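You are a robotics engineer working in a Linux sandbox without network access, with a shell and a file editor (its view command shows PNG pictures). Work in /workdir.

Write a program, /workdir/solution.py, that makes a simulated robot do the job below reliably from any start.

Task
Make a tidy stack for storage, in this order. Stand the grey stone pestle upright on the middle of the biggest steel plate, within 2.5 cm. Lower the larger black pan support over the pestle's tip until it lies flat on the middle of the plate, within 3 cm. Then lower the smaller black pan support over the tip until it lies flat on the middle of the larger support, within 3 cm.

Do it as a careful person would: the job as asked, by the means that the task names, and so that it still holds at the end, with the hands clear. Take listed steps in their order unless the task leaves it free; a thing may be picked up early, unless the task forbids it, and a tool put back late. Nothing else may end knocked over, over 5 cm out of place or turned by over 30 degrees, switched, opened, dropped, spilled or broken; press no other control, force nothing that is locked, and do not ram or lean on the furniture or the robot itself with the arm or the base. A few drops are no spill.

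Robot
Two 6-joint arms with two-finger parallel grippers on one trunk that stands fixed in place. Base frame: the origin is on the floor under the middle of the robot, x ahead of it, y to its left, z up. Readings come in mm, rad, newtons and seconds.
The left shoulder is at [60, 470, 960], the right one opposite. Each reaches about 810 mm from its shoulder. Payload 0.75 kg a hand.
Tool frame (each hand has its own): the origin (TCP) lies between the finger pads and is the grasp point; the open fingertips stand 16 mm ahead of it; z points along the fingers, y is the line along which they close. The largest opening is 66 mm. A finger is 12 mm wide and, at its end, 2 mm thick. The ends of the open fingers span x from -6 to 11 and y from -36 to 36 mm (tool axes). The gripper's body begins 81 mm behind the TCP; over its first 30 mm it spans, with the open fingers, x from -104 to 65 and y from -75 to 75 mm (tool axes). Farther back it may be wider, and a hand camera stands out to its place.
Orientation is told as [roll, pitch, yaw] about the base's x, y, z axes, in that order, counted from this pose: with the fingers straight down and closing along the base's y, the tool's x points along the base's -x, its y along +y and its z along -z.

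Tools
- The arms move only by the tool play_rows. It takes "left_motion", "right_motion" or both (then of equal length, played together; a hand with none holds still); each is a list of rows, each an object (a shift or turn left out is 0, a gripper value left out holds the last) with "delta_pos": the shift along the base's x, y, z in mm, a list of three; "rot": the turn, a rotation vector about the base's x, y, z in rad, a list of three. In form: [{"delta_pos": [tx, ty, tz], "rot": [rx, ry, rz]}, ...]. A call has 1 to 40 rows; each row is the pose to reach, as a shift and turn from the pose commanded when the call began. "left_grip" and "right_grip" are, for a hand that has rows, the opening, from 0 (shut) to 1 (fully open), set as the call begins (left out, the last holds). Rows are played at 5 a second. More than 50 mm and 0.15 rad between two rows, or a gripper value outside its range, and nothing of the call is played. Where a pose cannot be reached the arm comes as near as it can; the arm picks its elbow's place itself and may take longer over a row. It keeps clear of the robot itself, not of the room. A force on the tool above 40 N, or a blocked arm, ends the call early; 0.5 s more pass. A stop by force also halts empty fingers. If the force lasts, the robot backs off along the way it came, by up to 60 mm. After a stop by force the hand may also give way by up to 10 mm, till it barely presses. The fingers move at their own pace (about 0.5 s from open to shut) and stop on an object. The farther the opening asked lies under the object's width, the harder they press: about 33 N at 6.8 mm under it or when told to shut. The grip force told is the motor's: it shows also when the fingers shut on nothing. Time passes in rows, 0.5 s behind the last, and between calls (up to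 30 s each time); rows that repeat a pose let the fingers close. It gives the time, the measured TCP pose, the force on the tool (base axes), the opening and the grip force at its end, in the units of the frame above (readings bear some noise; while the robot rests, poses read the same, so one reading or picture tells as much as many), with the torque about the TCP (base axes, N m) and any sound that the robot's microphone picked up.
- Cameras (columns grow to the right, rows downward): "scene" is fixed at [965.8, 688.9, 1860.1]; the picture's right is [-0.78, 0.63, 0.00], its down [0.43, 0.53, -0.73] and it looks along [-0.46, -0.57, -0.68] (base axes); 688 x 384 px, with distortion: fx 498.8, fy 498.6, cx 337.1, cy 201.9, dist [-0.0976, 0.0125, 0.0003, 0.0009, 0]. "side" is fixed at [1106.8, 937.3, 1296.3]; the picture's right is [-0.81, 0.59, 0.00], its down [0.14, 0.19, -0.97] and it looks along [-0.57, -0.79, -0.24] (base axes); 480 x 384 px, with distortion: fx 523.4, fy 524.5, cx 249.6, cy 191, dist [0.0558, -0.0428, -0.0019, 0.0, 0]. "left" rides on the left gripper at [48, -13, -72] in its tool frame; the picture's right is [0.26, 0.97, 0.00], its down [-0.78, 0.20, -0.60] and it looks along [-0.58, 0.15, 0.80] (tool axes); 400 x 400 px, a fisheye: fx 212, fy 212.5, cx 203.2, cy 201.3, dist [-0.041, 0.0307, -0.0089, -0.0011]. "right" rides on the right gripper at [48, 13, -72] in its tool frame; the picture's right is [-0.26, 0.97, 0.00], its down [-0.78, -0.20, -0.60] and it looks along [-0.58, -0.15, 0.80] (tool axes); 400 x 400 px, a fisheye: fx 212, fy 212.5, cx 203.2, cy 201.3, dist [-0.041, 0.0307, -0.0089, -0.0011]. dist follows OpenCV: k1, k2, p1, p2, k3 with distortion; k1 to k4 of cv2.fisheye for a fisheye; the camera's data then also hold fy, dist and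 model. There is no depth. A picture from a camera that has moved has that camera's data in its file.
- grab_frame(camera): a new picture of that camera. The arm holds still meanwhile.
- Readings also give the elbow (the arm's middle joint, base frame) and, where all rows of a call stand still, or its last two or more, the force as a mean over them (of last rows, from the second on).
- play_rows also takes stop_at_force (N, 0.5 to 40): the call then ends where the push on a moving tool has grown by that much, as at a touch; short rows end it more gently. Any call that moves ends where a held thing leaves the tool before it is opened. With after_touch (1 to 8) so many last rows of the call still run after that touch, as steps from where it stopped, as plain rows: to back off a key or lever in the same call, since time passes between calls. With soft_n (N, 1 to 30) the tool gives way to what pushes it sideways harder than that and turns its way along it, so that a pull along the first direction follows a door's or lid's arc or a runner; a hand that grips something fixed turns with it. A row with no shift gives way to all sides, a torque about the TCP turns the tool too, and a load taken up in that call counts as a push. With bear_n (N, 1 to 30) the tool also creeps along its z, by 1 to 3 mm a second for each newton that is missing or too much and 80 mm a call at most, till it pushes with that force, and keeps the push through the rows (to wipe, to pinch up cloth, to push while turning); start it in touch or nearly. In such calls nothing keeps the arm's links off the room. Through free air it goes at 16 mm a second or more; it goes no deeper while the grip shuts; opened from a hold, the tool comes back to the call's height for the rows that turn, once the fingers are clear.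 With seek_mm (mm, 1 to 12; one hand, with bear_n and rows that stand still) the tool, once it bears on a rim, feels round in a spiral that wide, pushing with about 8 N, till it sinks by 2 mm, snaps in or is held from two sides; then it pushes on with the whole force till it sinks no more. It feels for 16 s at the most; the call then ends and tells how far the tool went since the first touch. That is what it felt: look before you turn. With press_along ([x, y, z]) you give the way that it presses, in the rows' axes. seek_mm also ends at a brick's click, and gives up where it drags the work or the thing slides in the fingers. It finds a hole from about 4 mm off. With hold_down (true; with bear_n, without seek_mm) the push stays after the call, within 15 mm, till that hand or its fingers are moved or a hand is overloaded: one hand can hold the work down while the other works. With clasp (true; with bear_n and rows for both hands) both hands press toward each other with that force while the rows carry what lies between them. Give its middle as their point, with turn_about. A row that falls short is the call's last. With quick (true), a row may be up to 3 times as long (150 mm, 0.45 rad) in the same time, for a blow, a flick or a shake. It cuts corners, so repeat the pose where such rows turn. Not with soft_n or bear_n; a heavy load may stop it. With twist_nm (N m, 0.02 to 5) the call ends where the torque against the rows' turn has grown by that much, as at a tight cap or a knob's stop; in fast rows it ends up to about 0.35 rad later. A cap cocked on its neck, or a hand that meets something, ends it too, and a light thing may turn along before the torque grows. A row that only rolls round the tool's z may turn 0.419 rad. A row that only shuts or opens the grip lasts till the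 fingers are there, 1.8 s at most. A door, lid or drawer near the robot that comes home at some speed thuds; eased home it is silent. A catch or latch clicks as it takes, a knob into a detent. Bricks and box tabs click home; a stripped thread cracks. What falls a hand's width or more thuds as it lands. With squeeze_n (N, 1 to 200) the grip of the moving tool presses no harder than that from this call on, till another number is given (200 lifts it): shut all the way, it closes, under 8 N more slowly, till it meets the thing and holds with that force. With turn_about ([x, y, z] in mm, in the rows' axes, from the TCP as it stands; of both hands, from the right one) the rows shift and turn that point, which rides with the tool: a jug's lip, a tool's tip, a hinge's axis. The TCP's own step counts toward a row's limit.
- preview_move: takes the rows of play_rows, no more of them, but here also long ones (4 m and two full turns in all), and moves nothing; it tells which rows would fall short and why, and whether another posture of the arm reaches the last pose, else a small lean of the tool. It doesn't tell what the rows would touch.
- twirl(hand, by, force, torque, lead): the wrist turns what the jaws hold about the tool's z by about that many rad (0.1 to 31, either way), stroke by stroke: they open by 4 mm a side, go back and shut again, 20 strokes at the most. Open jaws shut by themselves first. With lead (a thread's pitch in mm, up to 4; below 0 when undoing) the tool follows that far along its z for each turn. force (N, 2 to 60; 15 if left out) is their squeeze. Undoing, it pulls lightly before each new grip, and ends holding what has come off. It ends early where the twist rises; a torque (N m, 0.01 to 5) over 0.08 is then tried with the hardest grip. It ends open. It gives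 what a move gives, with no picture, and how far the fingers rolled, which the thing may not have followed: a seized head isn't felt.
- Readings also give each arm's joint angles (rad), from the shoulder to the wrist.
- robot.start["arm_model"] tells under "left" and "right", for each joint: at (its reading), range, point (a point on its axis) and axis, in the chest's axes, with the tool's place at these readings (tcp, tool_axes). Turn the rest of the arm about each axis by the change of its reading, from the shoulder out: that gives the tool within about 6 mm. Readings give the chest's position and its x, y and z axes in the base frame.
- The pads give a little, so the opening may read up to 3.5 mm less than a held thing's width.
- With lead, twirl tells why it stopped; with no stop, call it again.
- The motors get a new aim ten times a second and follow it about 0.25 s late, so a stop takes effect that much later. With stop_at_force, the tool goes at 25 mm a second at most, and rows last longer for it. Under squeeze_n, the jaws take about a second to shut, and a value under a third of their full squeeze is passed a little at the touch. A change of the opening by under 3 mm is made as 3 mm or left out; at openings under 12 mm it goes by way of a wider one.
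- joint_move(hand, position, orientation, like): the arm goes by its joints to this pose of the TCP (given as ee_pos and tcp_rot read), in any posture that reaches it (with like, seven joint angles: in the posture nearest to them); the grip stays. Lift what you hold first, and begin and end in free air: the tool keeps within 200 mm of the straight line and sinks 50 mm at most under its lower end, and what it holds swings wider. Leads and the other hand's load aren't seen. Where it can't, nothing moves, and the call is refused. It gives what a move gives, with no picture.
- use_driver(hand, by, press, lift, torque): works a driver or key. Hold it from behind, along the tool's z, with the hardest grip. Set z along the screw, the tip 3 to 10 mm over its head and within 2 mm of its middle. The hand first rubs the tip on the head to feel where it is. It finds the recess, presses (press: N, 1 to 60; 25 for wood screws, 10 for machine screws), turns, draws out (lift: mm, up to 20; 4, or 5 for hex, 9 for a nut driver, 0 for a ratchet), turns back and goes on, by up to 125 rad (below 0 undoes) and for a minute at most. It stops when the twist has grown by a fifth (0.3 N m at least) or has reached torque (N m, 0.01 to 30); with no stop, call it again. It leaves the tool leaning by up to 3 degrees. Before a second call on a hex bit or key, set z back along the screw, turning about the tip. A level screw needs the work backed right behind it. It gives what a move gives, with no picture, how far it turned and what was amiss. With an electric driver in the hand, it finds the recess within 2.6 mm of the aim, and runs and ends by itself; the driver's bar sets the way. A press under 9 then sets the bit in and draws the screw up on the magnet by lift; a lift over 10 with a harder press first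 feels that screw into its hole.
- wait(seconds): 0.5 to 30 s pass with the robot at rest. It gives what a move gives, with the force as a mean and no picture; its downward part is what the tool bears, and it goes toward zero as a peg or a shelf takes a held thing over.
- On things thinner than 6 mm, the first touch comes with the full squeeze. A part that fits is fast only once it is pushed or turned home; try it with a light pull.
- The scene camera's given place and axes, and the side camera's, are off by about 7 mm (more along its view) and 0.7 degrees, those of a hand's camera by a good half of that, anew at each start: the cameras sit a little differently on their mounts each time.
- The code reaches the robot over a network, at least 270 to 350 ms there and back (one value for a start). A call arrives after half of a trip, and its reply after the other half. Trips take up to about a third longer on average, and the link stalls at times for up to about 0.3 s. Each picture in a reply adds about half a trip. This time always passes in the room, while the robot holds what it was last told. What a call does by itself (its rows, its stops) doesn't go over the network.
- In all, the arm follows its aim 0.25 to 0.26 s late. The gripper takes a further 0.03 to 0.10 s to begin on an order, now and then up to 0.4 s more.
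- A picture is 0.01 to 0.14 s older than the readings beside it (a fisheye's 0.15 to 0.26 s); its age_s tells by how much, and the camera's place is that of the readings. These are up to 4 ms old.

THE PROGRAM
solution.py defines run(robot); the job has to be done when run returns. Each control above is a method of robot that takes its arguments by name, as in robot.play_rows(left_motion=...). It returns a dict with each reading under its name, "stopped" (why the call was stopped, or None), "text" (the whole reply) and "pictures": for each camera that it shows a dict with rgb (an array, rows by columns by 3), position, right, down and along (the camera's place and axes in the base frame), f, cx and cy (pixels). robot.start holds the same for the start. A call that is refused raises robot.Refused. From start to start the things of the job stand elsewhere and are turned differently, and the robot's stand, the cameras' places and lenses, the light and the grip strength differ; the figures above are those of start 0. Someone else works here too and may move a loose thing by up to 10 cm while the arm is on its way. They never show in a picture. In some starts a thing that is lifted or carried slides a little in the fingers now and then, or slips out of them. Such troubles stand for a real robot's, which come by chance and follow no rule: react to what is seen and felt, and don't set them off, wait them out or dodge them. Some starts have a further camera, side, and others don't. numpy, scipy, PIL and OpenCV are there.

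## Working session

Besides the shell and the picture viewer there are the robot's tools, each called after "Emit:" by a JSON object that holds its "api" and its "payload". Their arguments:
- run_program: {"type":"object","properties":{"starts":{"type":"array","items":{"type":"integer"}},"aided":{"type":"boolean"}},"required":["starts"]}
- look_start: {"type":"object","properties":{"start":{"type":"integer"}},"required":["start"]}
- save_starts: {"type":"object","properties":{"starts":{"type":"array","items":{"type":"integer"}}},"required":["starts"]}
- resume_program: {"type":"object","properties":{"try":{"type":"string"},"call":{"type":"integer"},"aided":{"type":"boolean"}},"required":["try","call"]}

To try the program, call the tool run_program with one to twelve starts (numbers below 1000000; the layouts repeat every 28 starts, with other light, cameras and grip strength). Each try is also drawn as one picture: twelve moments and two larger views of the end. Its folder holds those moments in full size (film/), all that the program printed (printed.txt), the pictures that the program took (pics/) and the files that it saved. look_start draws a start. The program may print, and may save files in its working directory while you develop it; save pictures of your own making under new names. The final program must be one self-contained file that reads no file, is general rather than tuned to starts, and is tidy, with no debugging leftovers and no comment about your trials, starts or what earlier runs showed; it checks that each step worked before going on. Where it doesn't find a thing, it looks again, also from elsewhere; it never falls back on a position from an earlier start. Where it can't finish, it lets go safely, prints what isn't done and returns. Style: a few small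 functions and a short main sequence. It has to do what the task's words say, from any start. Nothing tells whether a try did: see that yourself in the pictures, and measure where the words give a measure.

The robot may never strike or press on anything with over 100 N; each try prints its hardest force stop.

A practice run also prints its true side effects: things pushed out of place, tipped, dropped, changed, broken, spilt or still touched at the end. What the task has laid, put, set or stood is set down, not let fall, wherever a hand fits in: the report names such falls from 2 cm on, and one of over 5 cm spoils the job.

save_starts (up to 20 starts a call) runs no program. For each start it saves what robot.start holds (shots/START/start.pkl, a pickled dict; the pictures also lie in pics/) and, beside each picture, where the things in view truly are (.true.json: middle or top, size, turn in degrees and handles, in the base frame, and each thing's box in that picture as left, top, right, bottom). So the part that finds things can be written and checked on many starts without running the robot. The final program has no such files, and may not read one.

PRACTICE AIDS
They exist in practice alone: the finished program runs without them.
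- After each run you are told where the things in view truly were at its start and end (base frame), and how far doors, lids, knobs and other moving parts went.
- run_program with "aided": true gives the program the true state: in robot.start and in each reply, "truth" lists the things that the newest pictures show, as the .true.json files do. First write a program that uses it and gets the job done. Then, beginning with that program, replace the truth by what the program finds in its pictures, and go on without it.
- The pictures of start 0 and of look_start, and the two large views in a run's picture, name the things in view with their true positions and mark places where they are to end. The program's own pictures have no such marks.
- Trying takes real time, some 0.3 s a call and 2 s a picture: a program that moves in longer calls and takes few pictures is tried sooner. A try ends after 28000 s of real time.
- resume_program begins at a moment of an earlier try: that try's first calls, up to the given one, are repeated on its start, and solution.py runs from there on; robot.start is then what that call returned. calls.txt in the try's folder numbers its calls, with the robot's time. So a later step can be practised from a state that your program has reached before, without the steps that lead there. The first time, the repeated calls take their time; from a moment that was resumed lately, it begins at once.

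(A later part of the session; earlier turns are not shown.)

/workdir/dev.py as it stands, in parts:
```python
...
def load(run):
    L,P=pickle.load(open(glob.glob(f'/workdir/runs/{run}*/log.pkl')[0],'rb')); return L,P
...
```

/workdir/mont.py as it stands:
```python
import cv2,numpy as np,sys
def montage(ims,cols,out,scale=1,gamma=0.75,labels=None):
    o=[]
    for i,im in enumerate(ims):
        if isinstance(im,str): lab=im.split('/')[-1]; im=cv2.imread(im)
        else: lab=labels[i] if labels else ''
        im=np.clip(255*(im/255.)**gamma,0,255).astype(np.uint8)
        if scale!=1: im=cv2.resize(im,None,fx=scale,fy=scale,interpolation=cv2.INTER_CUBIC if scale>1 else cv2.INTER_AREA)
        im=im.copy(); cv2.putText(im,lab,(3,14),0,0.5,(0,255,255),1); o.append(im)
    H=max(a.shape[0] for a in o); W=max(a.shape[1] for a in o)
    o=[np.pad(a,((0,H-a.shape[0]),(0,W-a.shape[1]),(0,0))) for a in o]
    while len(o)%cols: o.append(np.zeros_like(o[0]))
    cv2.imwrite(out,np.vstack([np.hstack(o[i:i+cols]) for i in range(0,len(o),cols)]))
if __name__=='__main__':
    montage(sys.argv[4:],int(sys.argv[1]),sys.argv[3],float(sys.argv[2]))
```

View /workdir/runs/010_start0/film.png

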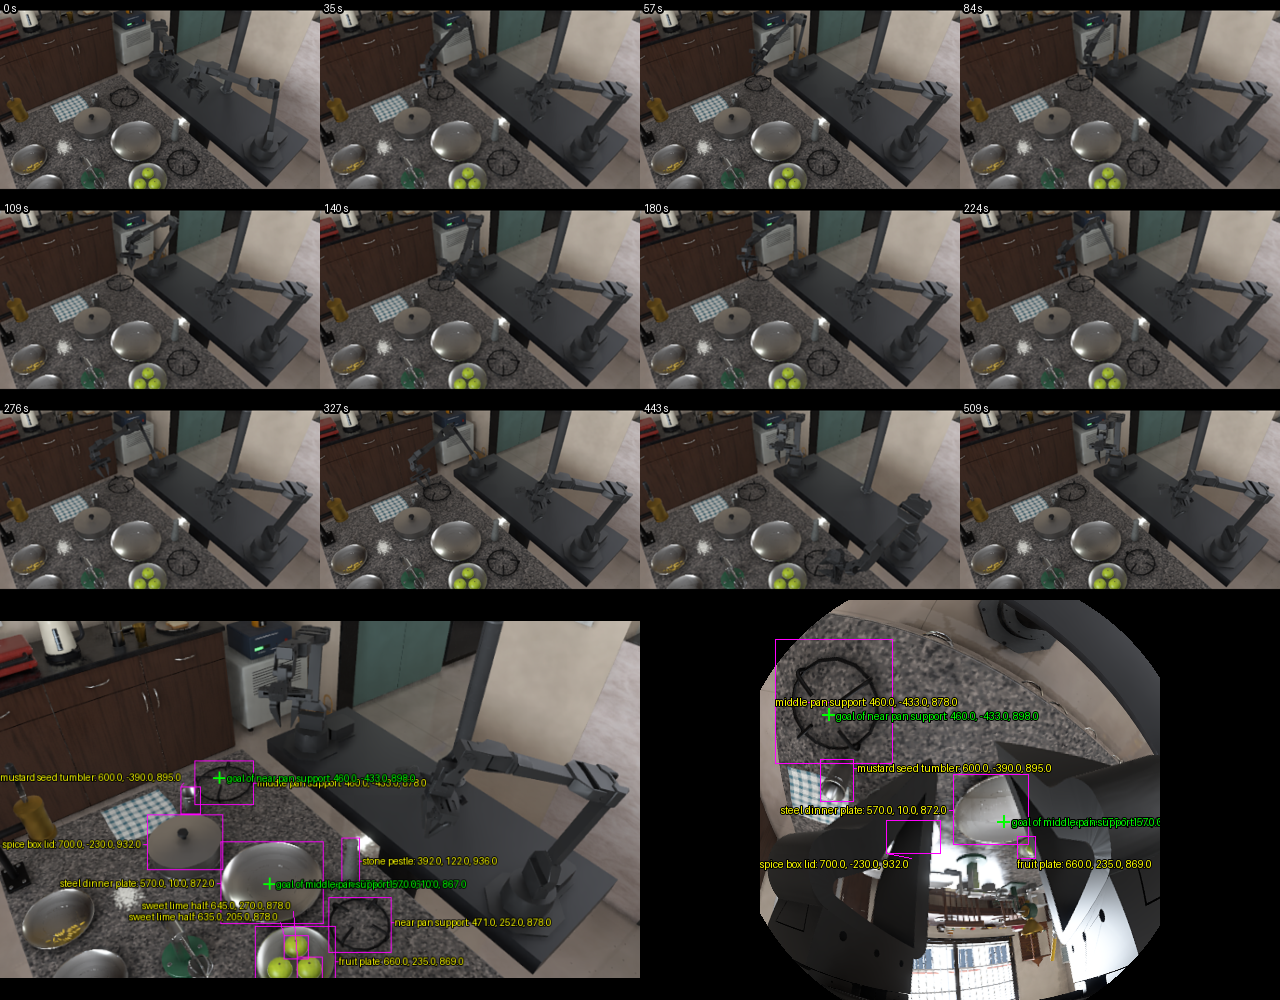

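```bash
cd /workdir && sed -n 1,125p runs/010*/printed.txt | cut -c1-215
```

```text
      fit fingers r=0.46 at [ 263.8  106.5 1083.3] tilt [-0.4  0.6] yaw 180 moved [-4.7 -3.6  3.6  0.   0.  -0. ] 
      fit fingers r=0.41 at [ 262.4 -111.4 1081.5] tilt [-0.3 -0.5] yaw -180 moved [-4.   3.   1.3  0.  -0.   0. ] 
[1] t=3.7 left n=13 d=[ 51.5 159.9  40.3] r=[ -4.2  -9.8 -39.9] -> [322.5, 269.2, 1119.1] F=[8.1, -7.9, 5.4] w=66.1 gf=0.0 q=[36.  1. 91. -3.]    
[2] t=7.2 right n=13 d=[  53.6 -155.6   39.8] r=[ 4.1 -9.7 39.9] -> [324.2, -267.0, 1117.7] F=[8.0, 8.2, 3.8] w=66.1 gf=0.0 q=[37.  2. 91. -3.]    
   [5] locate n=414 [ 1.1  6.6 -2.6  2.  -1.8 -1. ] cam z=318
   [5] locate n=461 [-13.4  15.3   1.9   1.9  -0.9  -4.5] cam z=324
      search plate r=0.51 at [569.2   9.3 855.9] tilt [-0. -0.] yaw -0   | true[570.0, 10.0, 872.0] tilt 0 yaw 90.0 err [-0.8 -0.7 -4.1]
      search pestle r=0.37 at [393.2 121.8 859.7] tilt [0. 0.] yaw -0   | true[392.0, 122.0, 936.0] tilt 0 yaw -16.0 err [ 1.2 -0.2 -0.3]
      search larger support r=0.44 at [ 426.8 -332.7  859.2] tilt [-0. -0.] yaw 135   | true[425.0, -334.0, 878.0] tilt 0 yaw -90.0 err [ 1.8  1.3 -0.3]
      search smaller support r=0.47 at [460.4 261.1 859.2] tilt [ 0. -0.] yaw 138   | true[461.0, 263.0, 878.0] tilt 0 yaw 3.0 err [-0.6 -1.9 -0.3]
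[6] t=28.6 right n=15 d=[ 117.1 -212.5 -166.5] r=[ 30.5 -22.2   3.5] -> [432.6, -481.0, 956.2] F=[-11.4, 7.0, -0.7] w=66.1 gf=0.1 q=[-25.  56.  61. -99.]    
[7] t=29.9 right n=2 d=[ 8.7  1.5 -5. ] r=[-0.1  2.1  1.2] -> [441.4, -481.9, 951.3] F=[-12.3, 5.1, -1.1] w=66.1 gf=0.1 q=[-24.  55.  62. -97.]    
[8] t=31.7 right n=4 d=[0. 0. 0.] r=[0. 0. 0.] -> [441.8, -482.0, 951.6] F=[-10.0, 5.5, -0.9] w=30.1 gf=0.1 q=[-24.  55.  62. -97.] {'right_grip': 0.45}   
   [9] locate n=222 [ 0.1 -9.3  2.1 -2.   1.7 -1. ] cam z=110
      fit larger support r=0.45 at [ 427.5 -330.4  859. ] tilt [-0. -0.] yaw 135 moved [ 0.8  2.3 -0.1  0.  -0.  -0. ]  | true[425.0, -334.0, 878.0] tilt 0 yaw -90.0 err [ 2.5  3.6 -0.5]
[10] t=35.1 right n=7 d=[ 26.   52.8 -38.3] r=[ 1.9 -1.4  1. ] -> [470.4, -430.8, 916.9] F=[0.8, -0.2, 5.5] w=30.1 gf=0.1 q=[ -15.   64.   53. -103.]    
[11] t=36.4 right n=2 d=[-2.6  1.6 -3.6] r=[ 0.3  0.6 -0.2] -> [469.0, -430.3, 913.1] F=[2.0, -1.5, 5.9] w=30.1 gf=0.0 q=[ -15.   64.   53. -103.]    
   [12] locate n=60 [-0.6 -0.1  0.4 -0.2  0.3 -0.2] cam z=68
      fit larger support r=0.01 at [ 423.2 -325.2  858.7] tilt [-0. -0.] yaw 138 moved [-4.3  5.2 -0.3  0.  -0.   3.2]  | true[406.0, -405.0, 878.0] tilt 0 yaw -91.0 err [17.2 79.8 -0.8]
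      search larger support r=0.38 at [ 408.1 -403.   859.5] tilt [-0.  0.] yaw 134   | true[406.0, -405.0, 878.0] tilt 0 yaw -91.0 err [2.1 2.  0. ]
[14] t=42.1 right n=7 d=[-21.1 -71.5   0.9] r=[ 0.3 -0.4 -0.6] -> [445.6, -496.7, 913.6] F=[-9.6, 9.0, 2.8] w=30.1 gf=0.1 q=[ -27.   60.   61. -108.]    
[15] t=43.3 right n=2 d=[ 2.3 -5.1  0.4] r=[-0.6 -0.2  0.3] -> [447.3, -501.8, 913.7] F=[-9.7, 7.6, 2.8] w=30.1 gf=0.2 q=[ -28.   59.   62. -108.]    
   [16] locate n=64 [ 0.1  0.  -0.1 -0.2  0.2  0.1] cam z=68
      fit larger support r=0.11 at [ 402.4 -425.1  858. ] tilt [ 0. -0.] yaw 136 moved [ -5.7 -22.1  -1.6   0.    0.    1.1]  | true[404.0, -438.0, 878.0] tilt 0 yaw -108.0 err [-1.6 12.9 -1.5]
      search larger support r=0.43 at [ 406.1 -434.6  859.7] tilt [0. 0.] yaw 117   | true[404.0, -438.0, 878.0] tilt 0 yaw -108.0 err [2.1 3.4 0.2]
[18] t=48.7 right n=6 d=[-34.1 -39.3   1. ] r=[  0.1  -0.3 -17.6] -> [418.7, -541.1, 913.4] F=[12.5, -6.1, 2.4] w=30.1 gf=0.0 q=[ -35.   66.   54. -108.]    
[19] t=49.9 right n=2 d=[-5.5 -0.   1.3] r=[ 0.   0.2 -0.8] -> [412.9, -542.3, 913.8] F=[12.4, -7.2, 0.3] w=30.1 gf=0.1 q=[ -36.   66.   54. -108.]    
   [20] locate n=34 [-0.7 -1.5 -0.4  0.7  0.6  0.1] cam z=68
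      fit larger support r=0.13 at [ 403.9 -456.3  858.5] tilt [-0.  0.] yaw 120 moved [ -2.2 -21.7  -1.3  -0.   -0.    3.7]  | true[398.0, -467.0, 878.0] tilt 0 yaw -130.0 err [ 5.9 10.7 -1. ]
      search larger support r=0.44 at [ 400.6 -464.3  859.2] tilt [-0.  0.] yaw 94   | true[398.0, -467.0, 878.0] tilt 0 yaw -130.0 err [ 2.6  2.7 -0.3]
[22] t=55.5 right n=7 d=[-46.5 -22.3   1.2] r=[ -0.5  -0.4 -22.2] -> [365.3, -562.9, 914.9] F=[10.4, -6.2, -1.1] w=29.7 gf=0.0 q=[ -41.   77.   42. -107.]    
   [23] locate n=0 [0. 0. 0. 0. 0. 0.] cam z=69
      fit larger support r=0.14 at [ 399.  -477.8  858.4] tilt [ 0. -0.] yaw 96 moved [ -1.7 -13.4  -0.9   0.    0.    1.5]  | true[379.0, -488.0, 879.0] tilt 4 yaw -149.0 err [20.  10.2 -2.1]
      search larger support r=0.22 at [ 381.1 -484.6  860.2] tilt [-0.  0.] yaw 165   | true[379.0, -488.0, 879.0] tilt 4 yaw -149.0 err [ 2.1  3.4 -0.3]
[25] t=64.4 right n=21 d=[-93.4  68.5   1. ] r=[-17.2 -15.4  69.3] -> [268.5, -495.9, 916.5] F=[-1.6, 1.8, -3.8] w=30.1 gf=0.0 q=[ -48.   45.   76. -156.]    
   [26] locate n=0 [0. 0. 0. 0. 0. 0.] cam z=65
      fit larger support r=0.31 at [ 377.7 -484.4  860.1] tilt [-0. -0.] yaw 162 moved [-3.4  0.1 -0.1  0.   0.  -2.6]  | true[376.0, -487.0, 878.0] tilt 0 yaw -152.0 err [1.7 2.6 0.6]
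[27] t=67.1 right n=5 d=[  9.9  26.6 -20.4] r=[-1.2 -0.9 -1.7] -> [279.4, -471.2, 898.6] F=[3.0, -5.3, 3.6] w=30.1 gf=0.1 q=[ -41.   51.   67. -158.]    
[28] t=68.3 right n=2 d=[-1.   1.9 -2.5] r=[ 0.7  0.5 -0.5] -> [279.1, -468.7, 897.7] F=[1.2, -2.1, 7.0] w=30.1 gf=0.0 q=[ -41.   52.   67. -158.]    
   [29] locate n=0 [0. 0. 0. 0. 0. 0.] cam z=48
      fit larger support r=0.34 at [ 378.6 -484.9  860.1] tilt [-0. -0.] yaw 163 moved [ 0.8 -0.5 -0.1 -0.  -0.   0.5]  | true[376.0, -487.0, 878.0] tilt 0 yaw -152.0 err [2.6 2.1 0.6]
[30] t=71.1 right n=5 d=[  6.8  11.4 -14.8] r=[0.3 0.5 0.4] -> [284.8, -458.0, 882.3] F=[-2.9, -1.5, 6.4] w=30.1 gf=0.1 q=[ -38.   55.   64. -160.]    
   [31] locate n=0 [0. 0. 0. 0. 0. 0.] cam z=32
      fit larger support r=0.27 at [ 381.3 -481.   860.8] tilt [-0. -0.] yaw 162 moved [ 2.7  3.9  0.7  0.   0.  -1.4]  | true[378.0, -484.0, 878.0] tilt 0 yaw -154.0 err [3.3 3.  1.3]
[32] t=73.7 right n=4 d=[0. 0. 0.] r=[0. 0. 0.] -> [285.4, -457.7, 881.7] F=[1.0, 1.3, 4.2] w=6.3 gf=33.1 q=[ -38.   55.   63. -159.] {'right_grip': 0}   
[33] t=76.8 right n=11 d=[ 0.  0. 85.] r=[0. 0. 0.] -> [283.7, -456.4, 958.5] F=[0.5, -1.2, -13.9] w=6.6 gf=33.1 q=[ -37.   49.   77. -140.]    
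   [34] locate n=35 [ 1.8  1.7  2.9 -1.  -0.3  0.1] cam z=111
[35] t=79.8 right n=7 d=[0. 0. 0.] r=[0. 0. 0.] -> [285.1, -455.7, 967.5] F=[0.4, 1.8, 4.8] w=6.3 gf=32.4 q=[ -37.   49.   78. -140.]    
   [36] locate n=48 [-0.4  0.3 -1.2  0.2 -0.1 -0.1] cam z=119
      fit larger support r=0.15 at [ 387.1 -475.9  968.2] tilt [-0.6  0.5] yaw 159 moved [ 4.1  0.3 19.   0.6  0.2 -3.6]  | true[367.0, -481.0, 922.0] tilt 27 yaw -156.0 err [19.9  5.3 64.7]
RESULT larger support (48, 11, -5, 20) hand -1 got r,t,h [ 2.  -7.9 -1.3] force 32.4 tilt 24 27 foot [844.0, 1000.0] w 6.3 6.3
[37] t=84.4 right n=13 d=[ -1.2  -3.9 -85.8] r=[ 1.1  0.8 -0.7] -> [284.3, -459.7, 882.2] F=[0.3, -1.4, 8.9] w=6.3 gf=33.2 q=[ -38.   55.   64. -160.]    
[38] t=86.2 right n=4 d=[0. 0. 0.] r=[0. 0. 0.] -> [284.7, -460.3, 881.6] F=[1.9, -0.1, 7.2] w=29.4 gf=0.2 q=[ -38.   55.   64. -160.] {'right_grip': 0.45}   
[39] t=88.1 right n=5 d=[-15.4 -25.7  36.9] r=[-0.2 -0.3 -1.1] -> [265.2, -483.8, 912.6] F=[1.7, 2.6, -11.1] w=29.4 gf=0.2 q=[ -47.   47.   74. -154.]    
[40] t=89.3 right n=2 d=[ 4.1 -2.2  5.9] r=[-1.6 -1.4  0.3] -> [268.9, -485.8, 918.9] F=[0.2, 0.6, -10.5] w=29.4 gf=0.0 q=[ -47.   47.   74. -154.]    
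   [41] locate n=0 [0. 0. 0. 0. 0. 0.] cam z=70
      fit larger support r=0.32 at [ 374.2 -484.9  861.3] tilt [-0.  0.] yaw 154 moved [-7.  -3.9  0.5 -0.  -0.  -7.8]  | true[370.0, -489.0, 878.0] tilt 0 yaw -161.0 err [4.2 4.1 1.8]
[42] t=92.1 right n=5 d=[  6.7  29.2 -19.6] r=[ 0.1 -0.2 -7.7] -> [279.4, -459.2, 901.6] F=[7.3, -10.0, -4.8] w=29.4 gf=0.1 q=[ -40.   57.   63. -153.]    
[43] t=93.4 right n=2 d=[-3.8  2.6 -2.3] r=[ 1.1  0.3 -0.4] -> [276.1, -457.1, 899.7] F=[8.0, -3.2, -2.9] w=29.4 gf=0.0 q=[ -41.   58.   63. -153.]    
   [44] locate n=0 [0. 0. 0. 0. 0. 0.] cam z=51
      fit larger support r=0.35 at [ 372.6 -486.7  862.1] tilt [-0.  0.] yaw 156 moved [-1.6 -1.8  0.8 -0.   0.   2.1]  | true[370.0, -489.0, 878.0] tilt 0 yaw -161.0 err [2.6 2.3 2.6]
[45] t=95.9 right n=4 d=[  5.5   7.6 -12.8] r=[0.4 0.3 2.6] -> [279.0, -448.4, 889.3] F=[-7.7, 2.7, 5.0] w=29.4 gf=0.1 q=[ -38.   60.   61. -156.]    
[46] t=97.1 right n=2 d=[ 2.6 -1.1 -2.4] r=[-0.1  0.1  0.1] -> [280.2, -449.2, 885.3] F=[-10.1, 5.0, 4.2] w=29.4 gf=0.1 q=[ -38.   60.   61. -157.]    
[47] t=98.4 right n=2 d=[ 1.4 -0.3  1.6] r=[-0.3 -0.1  0.1] -> [281.8, -448.9, 886.1] F=[-6.2, 0.6, -2.6] w=29.4 gf=0.1 q=[ -37.   60.   61. -157.]    
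   [48] locate n=0 [0. 0. 0. 0. 0. 0.] cam z=37
      fit larger support r=0.27 at [ 373.5 -483.7  862.6] tilt [-0. -0.] yaw 157 moved [0.8 3.  0.6 0.  0.  1.4]  | true[371.0, -487.0, 878.0] tilt 0 yaw -162.0 err [2.5 3.3 3.1]
[49] t=101.0 right n=4 d=[0. 0. 0.] r=[0. 0. 0.] -> [282.6, -448.3, 886.9] F=[-4.1, 1.0, -0.1] w=11.5 gf=32.5 q=[ -37.   60.   61. -157.] {'right_grip': 0}   
[50] t=103.3 right n=11 d=[ 0.  0. 85.] r=[0. 0. 0.] -> [282.2, -448.9, 915.2] F=[-2.4, -0.6, 0.0] w=0.0 gf=23.2 q=[ -37.   56.   66. -147.]  stopped in row 5 (right hand): the held thing left the tool; the commande
[51] t=105.7 right n=8 d=[ 0.4  0.6 56.7] r=[-0.  -0.8  0.3] -> [281.8, -448.6, 967.9] F=[3.4, -1.0, -8.3] w=0.0 gf=22.7 q=[ -37.   52.   75. -135.]    
   [52] locate n=151 [ 0.  -0.2  0.3  0.2 -0.1 -0.1] cam z=119
[53] t=108.9 right n=7 d=[0. 0. 0.] r=[0. 0. 0.] -> [283.8, -449.4, 974.9] F=[0.9, 0.1, 7.7] w=0.0 gf=22.6 q=[ -37.   52.   75. -134.]    
   [54] locate n=189 [-0.2 -0.  -0.2  0.1  0.   0.1] cam z=126
      fit larger support r=0.14 at [ 376.1 -484.8  968.7] tilt [-4.6 -0.9] yaw 156 moved [ 1.3  0.1 16.7  1.  -4.1 -1.2]  | true[364.0, -485.0, 878.0] tilt 0 yaw -166.0 err [ 10.6  -0.1 109.1]
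RESULT larger support (48, 11, -5, 23) hand -1 got r,t,h [-0.3 -0.1 -1.4] force 22.6 tilt 0 0 foot [860.0, 897.0] w 11.5 0.0
[55] t=112.0 right n=4 d=[0. 0. 0.] r=[0. 0. 0.] -> [283.3, -449.3, 973.8] F=[1.8, -2.1, 4.5] w=30.1 gf=0.2 q=[ -37.   52.   75. -135.] {'right_grip': 0.45}   
[56] t=115.6 right n=25 d=[ 85.7  80.1 -55.9] r=[  0.3   0.4 -89.1] -> [327.4, -408.7, 945.8] F=[-2.5, -3.0, 8.6] w=30.1 gf=0.1 q=[ 12.  15.   8. -32.]   OUT-OF-REACH 
[57] t=117.0 right n=13 d=[ 41.6  39.5 -27.9] r=[  0.6  -0.  -43.1] -> [328.3, -408.6, 943.1] F=[-4.5, -1.2, 5.0] w=30.1 gf=0.0 q=[14. -8.  7. -8.]   OUT-OF-REACH 
[58] t=120.5 right n=13 d=[ 40.7  39.4 -25.2] r=[  0.7  -0.3 -41.6] -> [367.8, -370.4, 915.3] F=[-6.4, -9.6, 0.7] w=30.1 gf=0.0 q=[ 45. -69.  53. 108.]    
   [59] locate n=107 [-7.3  5.7 -2.9  4.  -1.6  2.8] cam z=63
      fit larger support r=0.31 at [ 367.4 -482.2  860. ] tilt [0. 0.] yaw 149 moved [-6.   1.6 -2.7 -0.   0.  -8.4]  | true[364.0, -485.0, 878.0] tilt 0 yaw -166.0 err [3.4 2.8 0.5]
[60] t=123.5 right n=6 d=[ 33.6 -23.  -16.1] r=[ -2.3   1.5 -10.9] -> [401.8, -389.8, 898.4] F=[-10.0, -7.2, 1.7] w=30.1 gf=0.2 q=[ 39. -66.  56. 108.]    
[61] t=124.7 right n=2 d=[-0.4 -3.6  0.8] r=[-0.4 -0.8 -0.7] -> [402.6, -392.7, 900.1] F=[-3.1, -2.2, 4.9] w=30.1 gf=0.0 q=[ 39. -67.  56. 110.]    
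   [62] locate n=66 [ 0.5 -1.  -0.9 -0.1 -0.6 -0. ] cam z=47
      fit larger support r=0.29 at [ 367.4 -484.1  859.2] tilt [0. 0.] yaw 149 moved [-0.  -1.9 -0.8  0.   0.   0.2]  | true[364.0, -485.0, 878.0] tilt 0 yaw -166.0 err [ 3.4  0.9 -0.3]
[63] t=127.5 right n=5 d=[  9.2 -11.3 -14.7] r=[-0.4  0.6  0.7] -> [412.3, -402.5, 889.0] F=[1.7, 4.6, 6.4] w=30.1 gf=0.1 q=[ 36. -70.  54. 111.]    
[64] t=128.8 right n=2 d=[-0.5 -1.5 -3.6] r=[0.1 0.5 0.1] -> [412.9, -403.7, 885.8] F=[-0.4, 3.6, 7.5] w=29.7 gf=0.0 q=[ 36. -70.  53. 111.]    
   [65] locate n=0 [0. 0. 0. 0. 0. 0.] cam z=33
      fit larger support r=0.29 at [ 371.1 -485.6  859.5] tilt [0. 0.] yaw 148 moved [ 3.7 -1.5  0.3 -0.   0.  -1.3]  | true[366.0, -486.0, 878.0] tilt 0 yaw -167.0 err [ 5.1  0.4 -0. ]
[66] t=131.7 right n=4 d=[0. 0. 0.] r=[0. 0. 0.] -> [413.0, -404.9, 885.7] F=[-0.1, 2.8, 8.6] w=6.6 gf=32.9 q=[ 35. -71.  54. 112.] {'right_grip': 0}   
[67] t=134.5 right n=11 d=[ 0.  0. 85.] r=[0. 0. 0.] -> [409.8, -407.2, 942.2] F=[-2.8, -3.1, -0.4] w=0.0 gf=25.7 q=[ 35. -62.  59.  95.]  stopped in row 8 (right hand): the held thing left the tool; the commanded p
[68] t=136.4 right n=5 d=[ 3.2  2.3 28.5] r=[ 1.3 -2.1 -0.7] -> [411.8, -406.4, 961.6] F=[1.7, -1.3, -10.0] w=0.0 gf=26.3 q=[ 35. -60.  61.  92.]    
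   [69] locate n=166 [ 1.5  1.1  0.3 -0.4 -0.5  0.1] cam z=110
[70] t=139.5 right n=7 d=[0. 0. 0.] r=[0. 0. 0.] -> [413.4, -402.8, 973.4] F=[1.7, 3.9, 4.7] w=0.0 gf=26.2 q=[ 36. -60.  61.  92.]    
   [71] locate n=191 [ 0.3 -0.1 -0.2  0.   0.   0.1] cam z=121
      fit larger support r=0.15 at [ 372.3 -481.   954.5] tilt [-0.1 -3.5] yaw 151 moved [-1.8  1.5  6.7  3.6  0.4  3.2]  | true[356.0, -483.0, 876.0] tilt 3 yaw -179.0 err [16.3  0.9 97. ]
RESULT larger support (48, 11, -9, 21) hand -1 got r,t,h [-0.1 -5.3  0.1] force 26.2 tilt 3 3 foot [853.0, 899.0] w 6.6 0.0
[72] t=142.6 right n=4 d=[0. 0. 0.] r=[0. 0. 0.] -> [413.4, -403.7, 972.8] F=[2.4, 3.0, 4.5] w=30.1 gf=0.0 q=[ 36. -60.  61.  92.] {'right_grip': 0.45}   
[73] t=145.9 right n=25 d=[  15.5 -175.4  -54.8] r=[10.9  3.6 88.9] -> [421.3, -476.3, 945.6] F=[11.4, 0.8, -0.4] w=30.1 gf=0.1 q=[  0. -21.   6.   9.]   OUT-OF-REACH 
[74] t=147.6 right n=16 d=[   7.6 -102.8  -27.6] r=[ 6.   3.5 52.2] -> [421.2, -479.0, 945.6] F=[7.3, 0.8, 1.2] w=30.1 gf=0.1 q=[ -2.   8.   5. -22.]   OUT-OF-REACH 
[75] t=151.5 right n=15 d=[   7.7 -100.1  -27.6] r=[ 5.5  3.9 50.5] -> [427.9, -577.6, 920.6] F=[-10.0, 9.9, 0.6] w=30.1 gf=0.1 q=[ -39.   52.   69. -125.]    
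   [76] locate n=49 [-2.  -6.2  8.9 -3.7  2.6 -3.2] cam z=75
      fit larger support r=0.15 at [ 376.3 -490.3  859.9] tilt [0. 0.] yaw 149 moved [ 5.2 -4.8  0.4 -0.   0.   0.9]  | true[356.0, -483.0, 876.0] tilt 3 yaw -179.0 err [20.3 -7.3  2.4]
      search larger support r=0.29 at [ 360.3 -477.9  858. ] tilt [-0. -0.] yaw 135   | true[356.0, -483.0, 876.0] tilt 3 yaw -179.0 err [4.3 5.1 0.5]
[78] t=157.0 right n=4 d=[-30.4   6.1  -6.5] r=[ 2.5  0.4 -9. ] -> [399.1, -571.3, 908.8] F=[10.8, -8.8, -5.5] w=30.1 gf=0.1 q=[ -42.   57.   64. -126.]    
[79] t=158.3 right n=2 d=[-1.6 -0.2  5.3] r=[-0.7 -0.4 -0.2] -> [397.8, -572.8, 913.7] F=[11.3, -8.0, -5.0] w=30.1 gf=0.0 q=[ -42.   57.   64. -126.]    
   [80] locate n=49 [ 0.1 -0.5 -0.7  0.2  0.2  0.3] cam z=65
      fit larger support r=0.24 at [ 359.3 -478.5  857. ] tilt [-0. -0.] yaw 141 moved [-1.  -0.6 -1.  -0.  -0.   5.8]  | true[356.0, -483.0, 876.0] tilt 3 yaw -179.0 err [ 3.3  4.5 -0.5]
[81] t=161.1 right n=5 d=[ 22.4  22.5 -19.9] r=[-0.2  0.   5.6] -> [415.5, -550.1, 900.1] F=[-12.0, 5.4, 2.6] w=30.1 gf=0.1 q=[ -37.   57.   63. -129.]    
[82] t=162.3 right n=2 d=[ 4.7 -0.2 -6.3] r=[0.7 0.6 0.3] -> [420.8, -550.3, 893.5] F=[-9.9, 6.9, 2.2] w=30.1 gf=0.1 q=[ -36.   58.   63. -129.]    
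   [83] locate n=25 [ 0.   0.4  0.6 -0.4  0.1 -0.1] cam z=46
      fit larger support r=0.20 at [ 363.4 -473.9  857. ] tilt [-0.  0.] yaw 136 moved [ 4.   4.6  0.  -0.  -0.  -4.7]  | true[357.0, -482.0, 876.0] tilt 3 yaw -178.0 err [ 6.4  8.1 -0.5]
      search larger support r=0.26 at [ 360.8 -476.7  857.9] tilt [ 0. -0.] yaw 136   | true[357.0, -482.0, 876.0] tilt 3 yaw -178.0 err [3.8 5.3 0.4]
[85] t=167.2 right n=4 d=[  4.7   7.6 -12.2] r=[ 0.6 -0.1 -5. ] -> [426.0, -547.0, 884.9] F=[-3.2, -3.9, 8.8] w=30.4 gf=1.3 q=[ -36.   62.   58. -129.]    
[86] t=168.5 right n=2 d=[-0.5  4.3 -3.6] r=[ 0.2  0.3 -0.2] -> [426.9, -542.6, 881.4] F=[-0.3, -5.7, 6.4] w=30.1 gf=0.1 q=[ -35.   64.   57. -130.]    
   [87] locate n=0 [0. 0. 0. 0. 0. 0.] cam z=33
      fit larger support r=0.11 at [ 358.8 -474.5  857.5] tilt [0. 0.] yaw 142 moved [-2.1  2.2 -0.4 -0.   0.   5.8]  | true[354.0, -478.0, 876.0] tilt 3 yaw -176.0 err [ 4.8  3.5 -0. ]
      search larger support r=0.26 at [ 357.  -474.5  856.5] tilt [-0. -0.] yaw 48   | true[354.0, -478.0, 876.0] tilt 3 yaw -176.0 err [ 3.   3.5 -1. ]
[89] t=174.1 right n=4 d=[0. 0. 0.] r=[0. 0. 0.] -> [423.1, -538.5, 880.2] F=[-11.2, -2.7, 11.5] w=15.0 gf=33.3 q=[ -35.   63.   58. -130.] {'right_grip': 0}   
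[90] t=177.1 right n=11 d=[ 0.  0. 85.] r=[0. 0. 0.] -> [424.5, -539.4, 949.0] F=[0.7, 2.0, -14.0] w=14.7 gf=32.3 q=[ -34.   55.   65. -115.]    
   [91] locate n=225 [ 1.  -0.7  0.4  0.5 -0.4  0.1] cam z=102
[92] t=180.2 right n=7 d=[0. 0. 0.] r=[0. 0. 0.] -> [426.5, -539.9, 964.7] F=[2.5, -1.5, 3.4] w=14.7 gf=32.9 q=[ -34.   55.   66. -114.]    
   [93] locate n=325 [-0.1  0.1 -0.6  0.2 -0.  -0.1] cam z=117
      fit larger support r=0.20 at [ 360.  -478.9  941.3] tilt [-1.9  1.9] yaw 47 moved [-1.6 -2.3  0.4 -1.5 -1.3 -1.7]  | true[359.0, -482.0, 960.0] tilt 3 yaw -175.0 err [ 0.4  3.7 -0.3]
RESULT larger support (48, 0, -5, 20) hand 1 got r,t,h [-88.  104.3   1.5] force 32.9 tilt 1 3 foot [934.0, 986.0] w 15.0 14.7
[94] t=184.8 right n=13 d=[ -4.4   1.9 -84.4] r=[ 0.3  0.6 -0.1] -> [422.9, -537.4, 880.6] F=[-2.1, 2.9, 4.5] w=14.3 gf=33.0 q=[ -34.   63.   57. -130.]    
```

```bash
cd /workdir && python3 - <<'EOF'
import cv2,glob
from mont import montage
ims=[];labs=[]
for n in (31,34,87,91,48,252,254,258,260):
    f=glob.glob(f'runs/010_start0/pics/{n:03d}_*.png')
    f=[x for x in f if 'scene' not in x]
    if not f: print('no',n); continue
    im=cv2.imread(f[0])[::-1,::-1]
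    im=(255*(im/255.)**0.6).astype('uint8')
    ims.append(cv2.resize(im[90:360,30:370],None,fx=1.9,fy=1.9,interpolation=cv2.INTER_CUBIC)); labs.append(f[0][-13:])
montage(ims,3,'v/a.png',1,labels=labs)
EOF
```

```text
no 31
no 34
no 87
no 91
no 48
no 258
no 260
```

View /workdir/v/a.png

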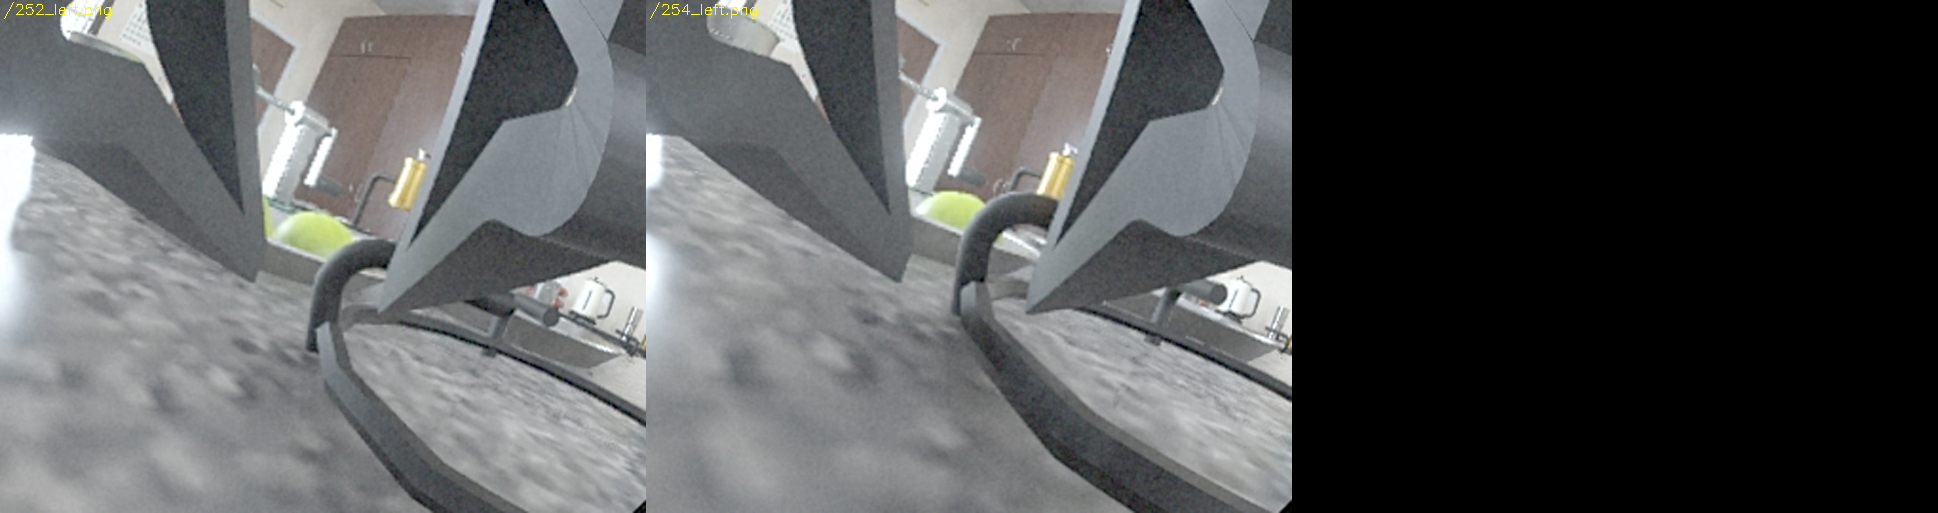

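```bash
cd /workdir && cat > raw.py <<'EOF'
import sys; from dev import *
L,P=load(sys.argv[1]); ns=[int(a) for a in sys.argv[2].split(',')]; cols=int(sys.argv[3]); S=float(sys.argv[4])
ims=[];labs=[]
for n in ns:
  for k,p in P.items():
    if k=='chart' or p['n']!=n: continue
    im=p['lens']['rgb'][...,::-1]
    if p['lens']['model']=='fisheye': im=im[::-1,::-1][70:370,20:380]
    else: im=cv2.resize(im,(360,201))
    im=(255*(im/255.)**0.65).astype('uint8')
    ims.append(cv2.resize(im,None,fx=S,fy=S,interpolation=cv2.INTER_CUBIC)); labs.append(str(n))
montage(ims,cols,'v/a.png',1,labels=labs)
EOF
python3 raw.py 010 31,34,48,87,91,93,254,258,260 3 1.75
```

```text
(no output)
```

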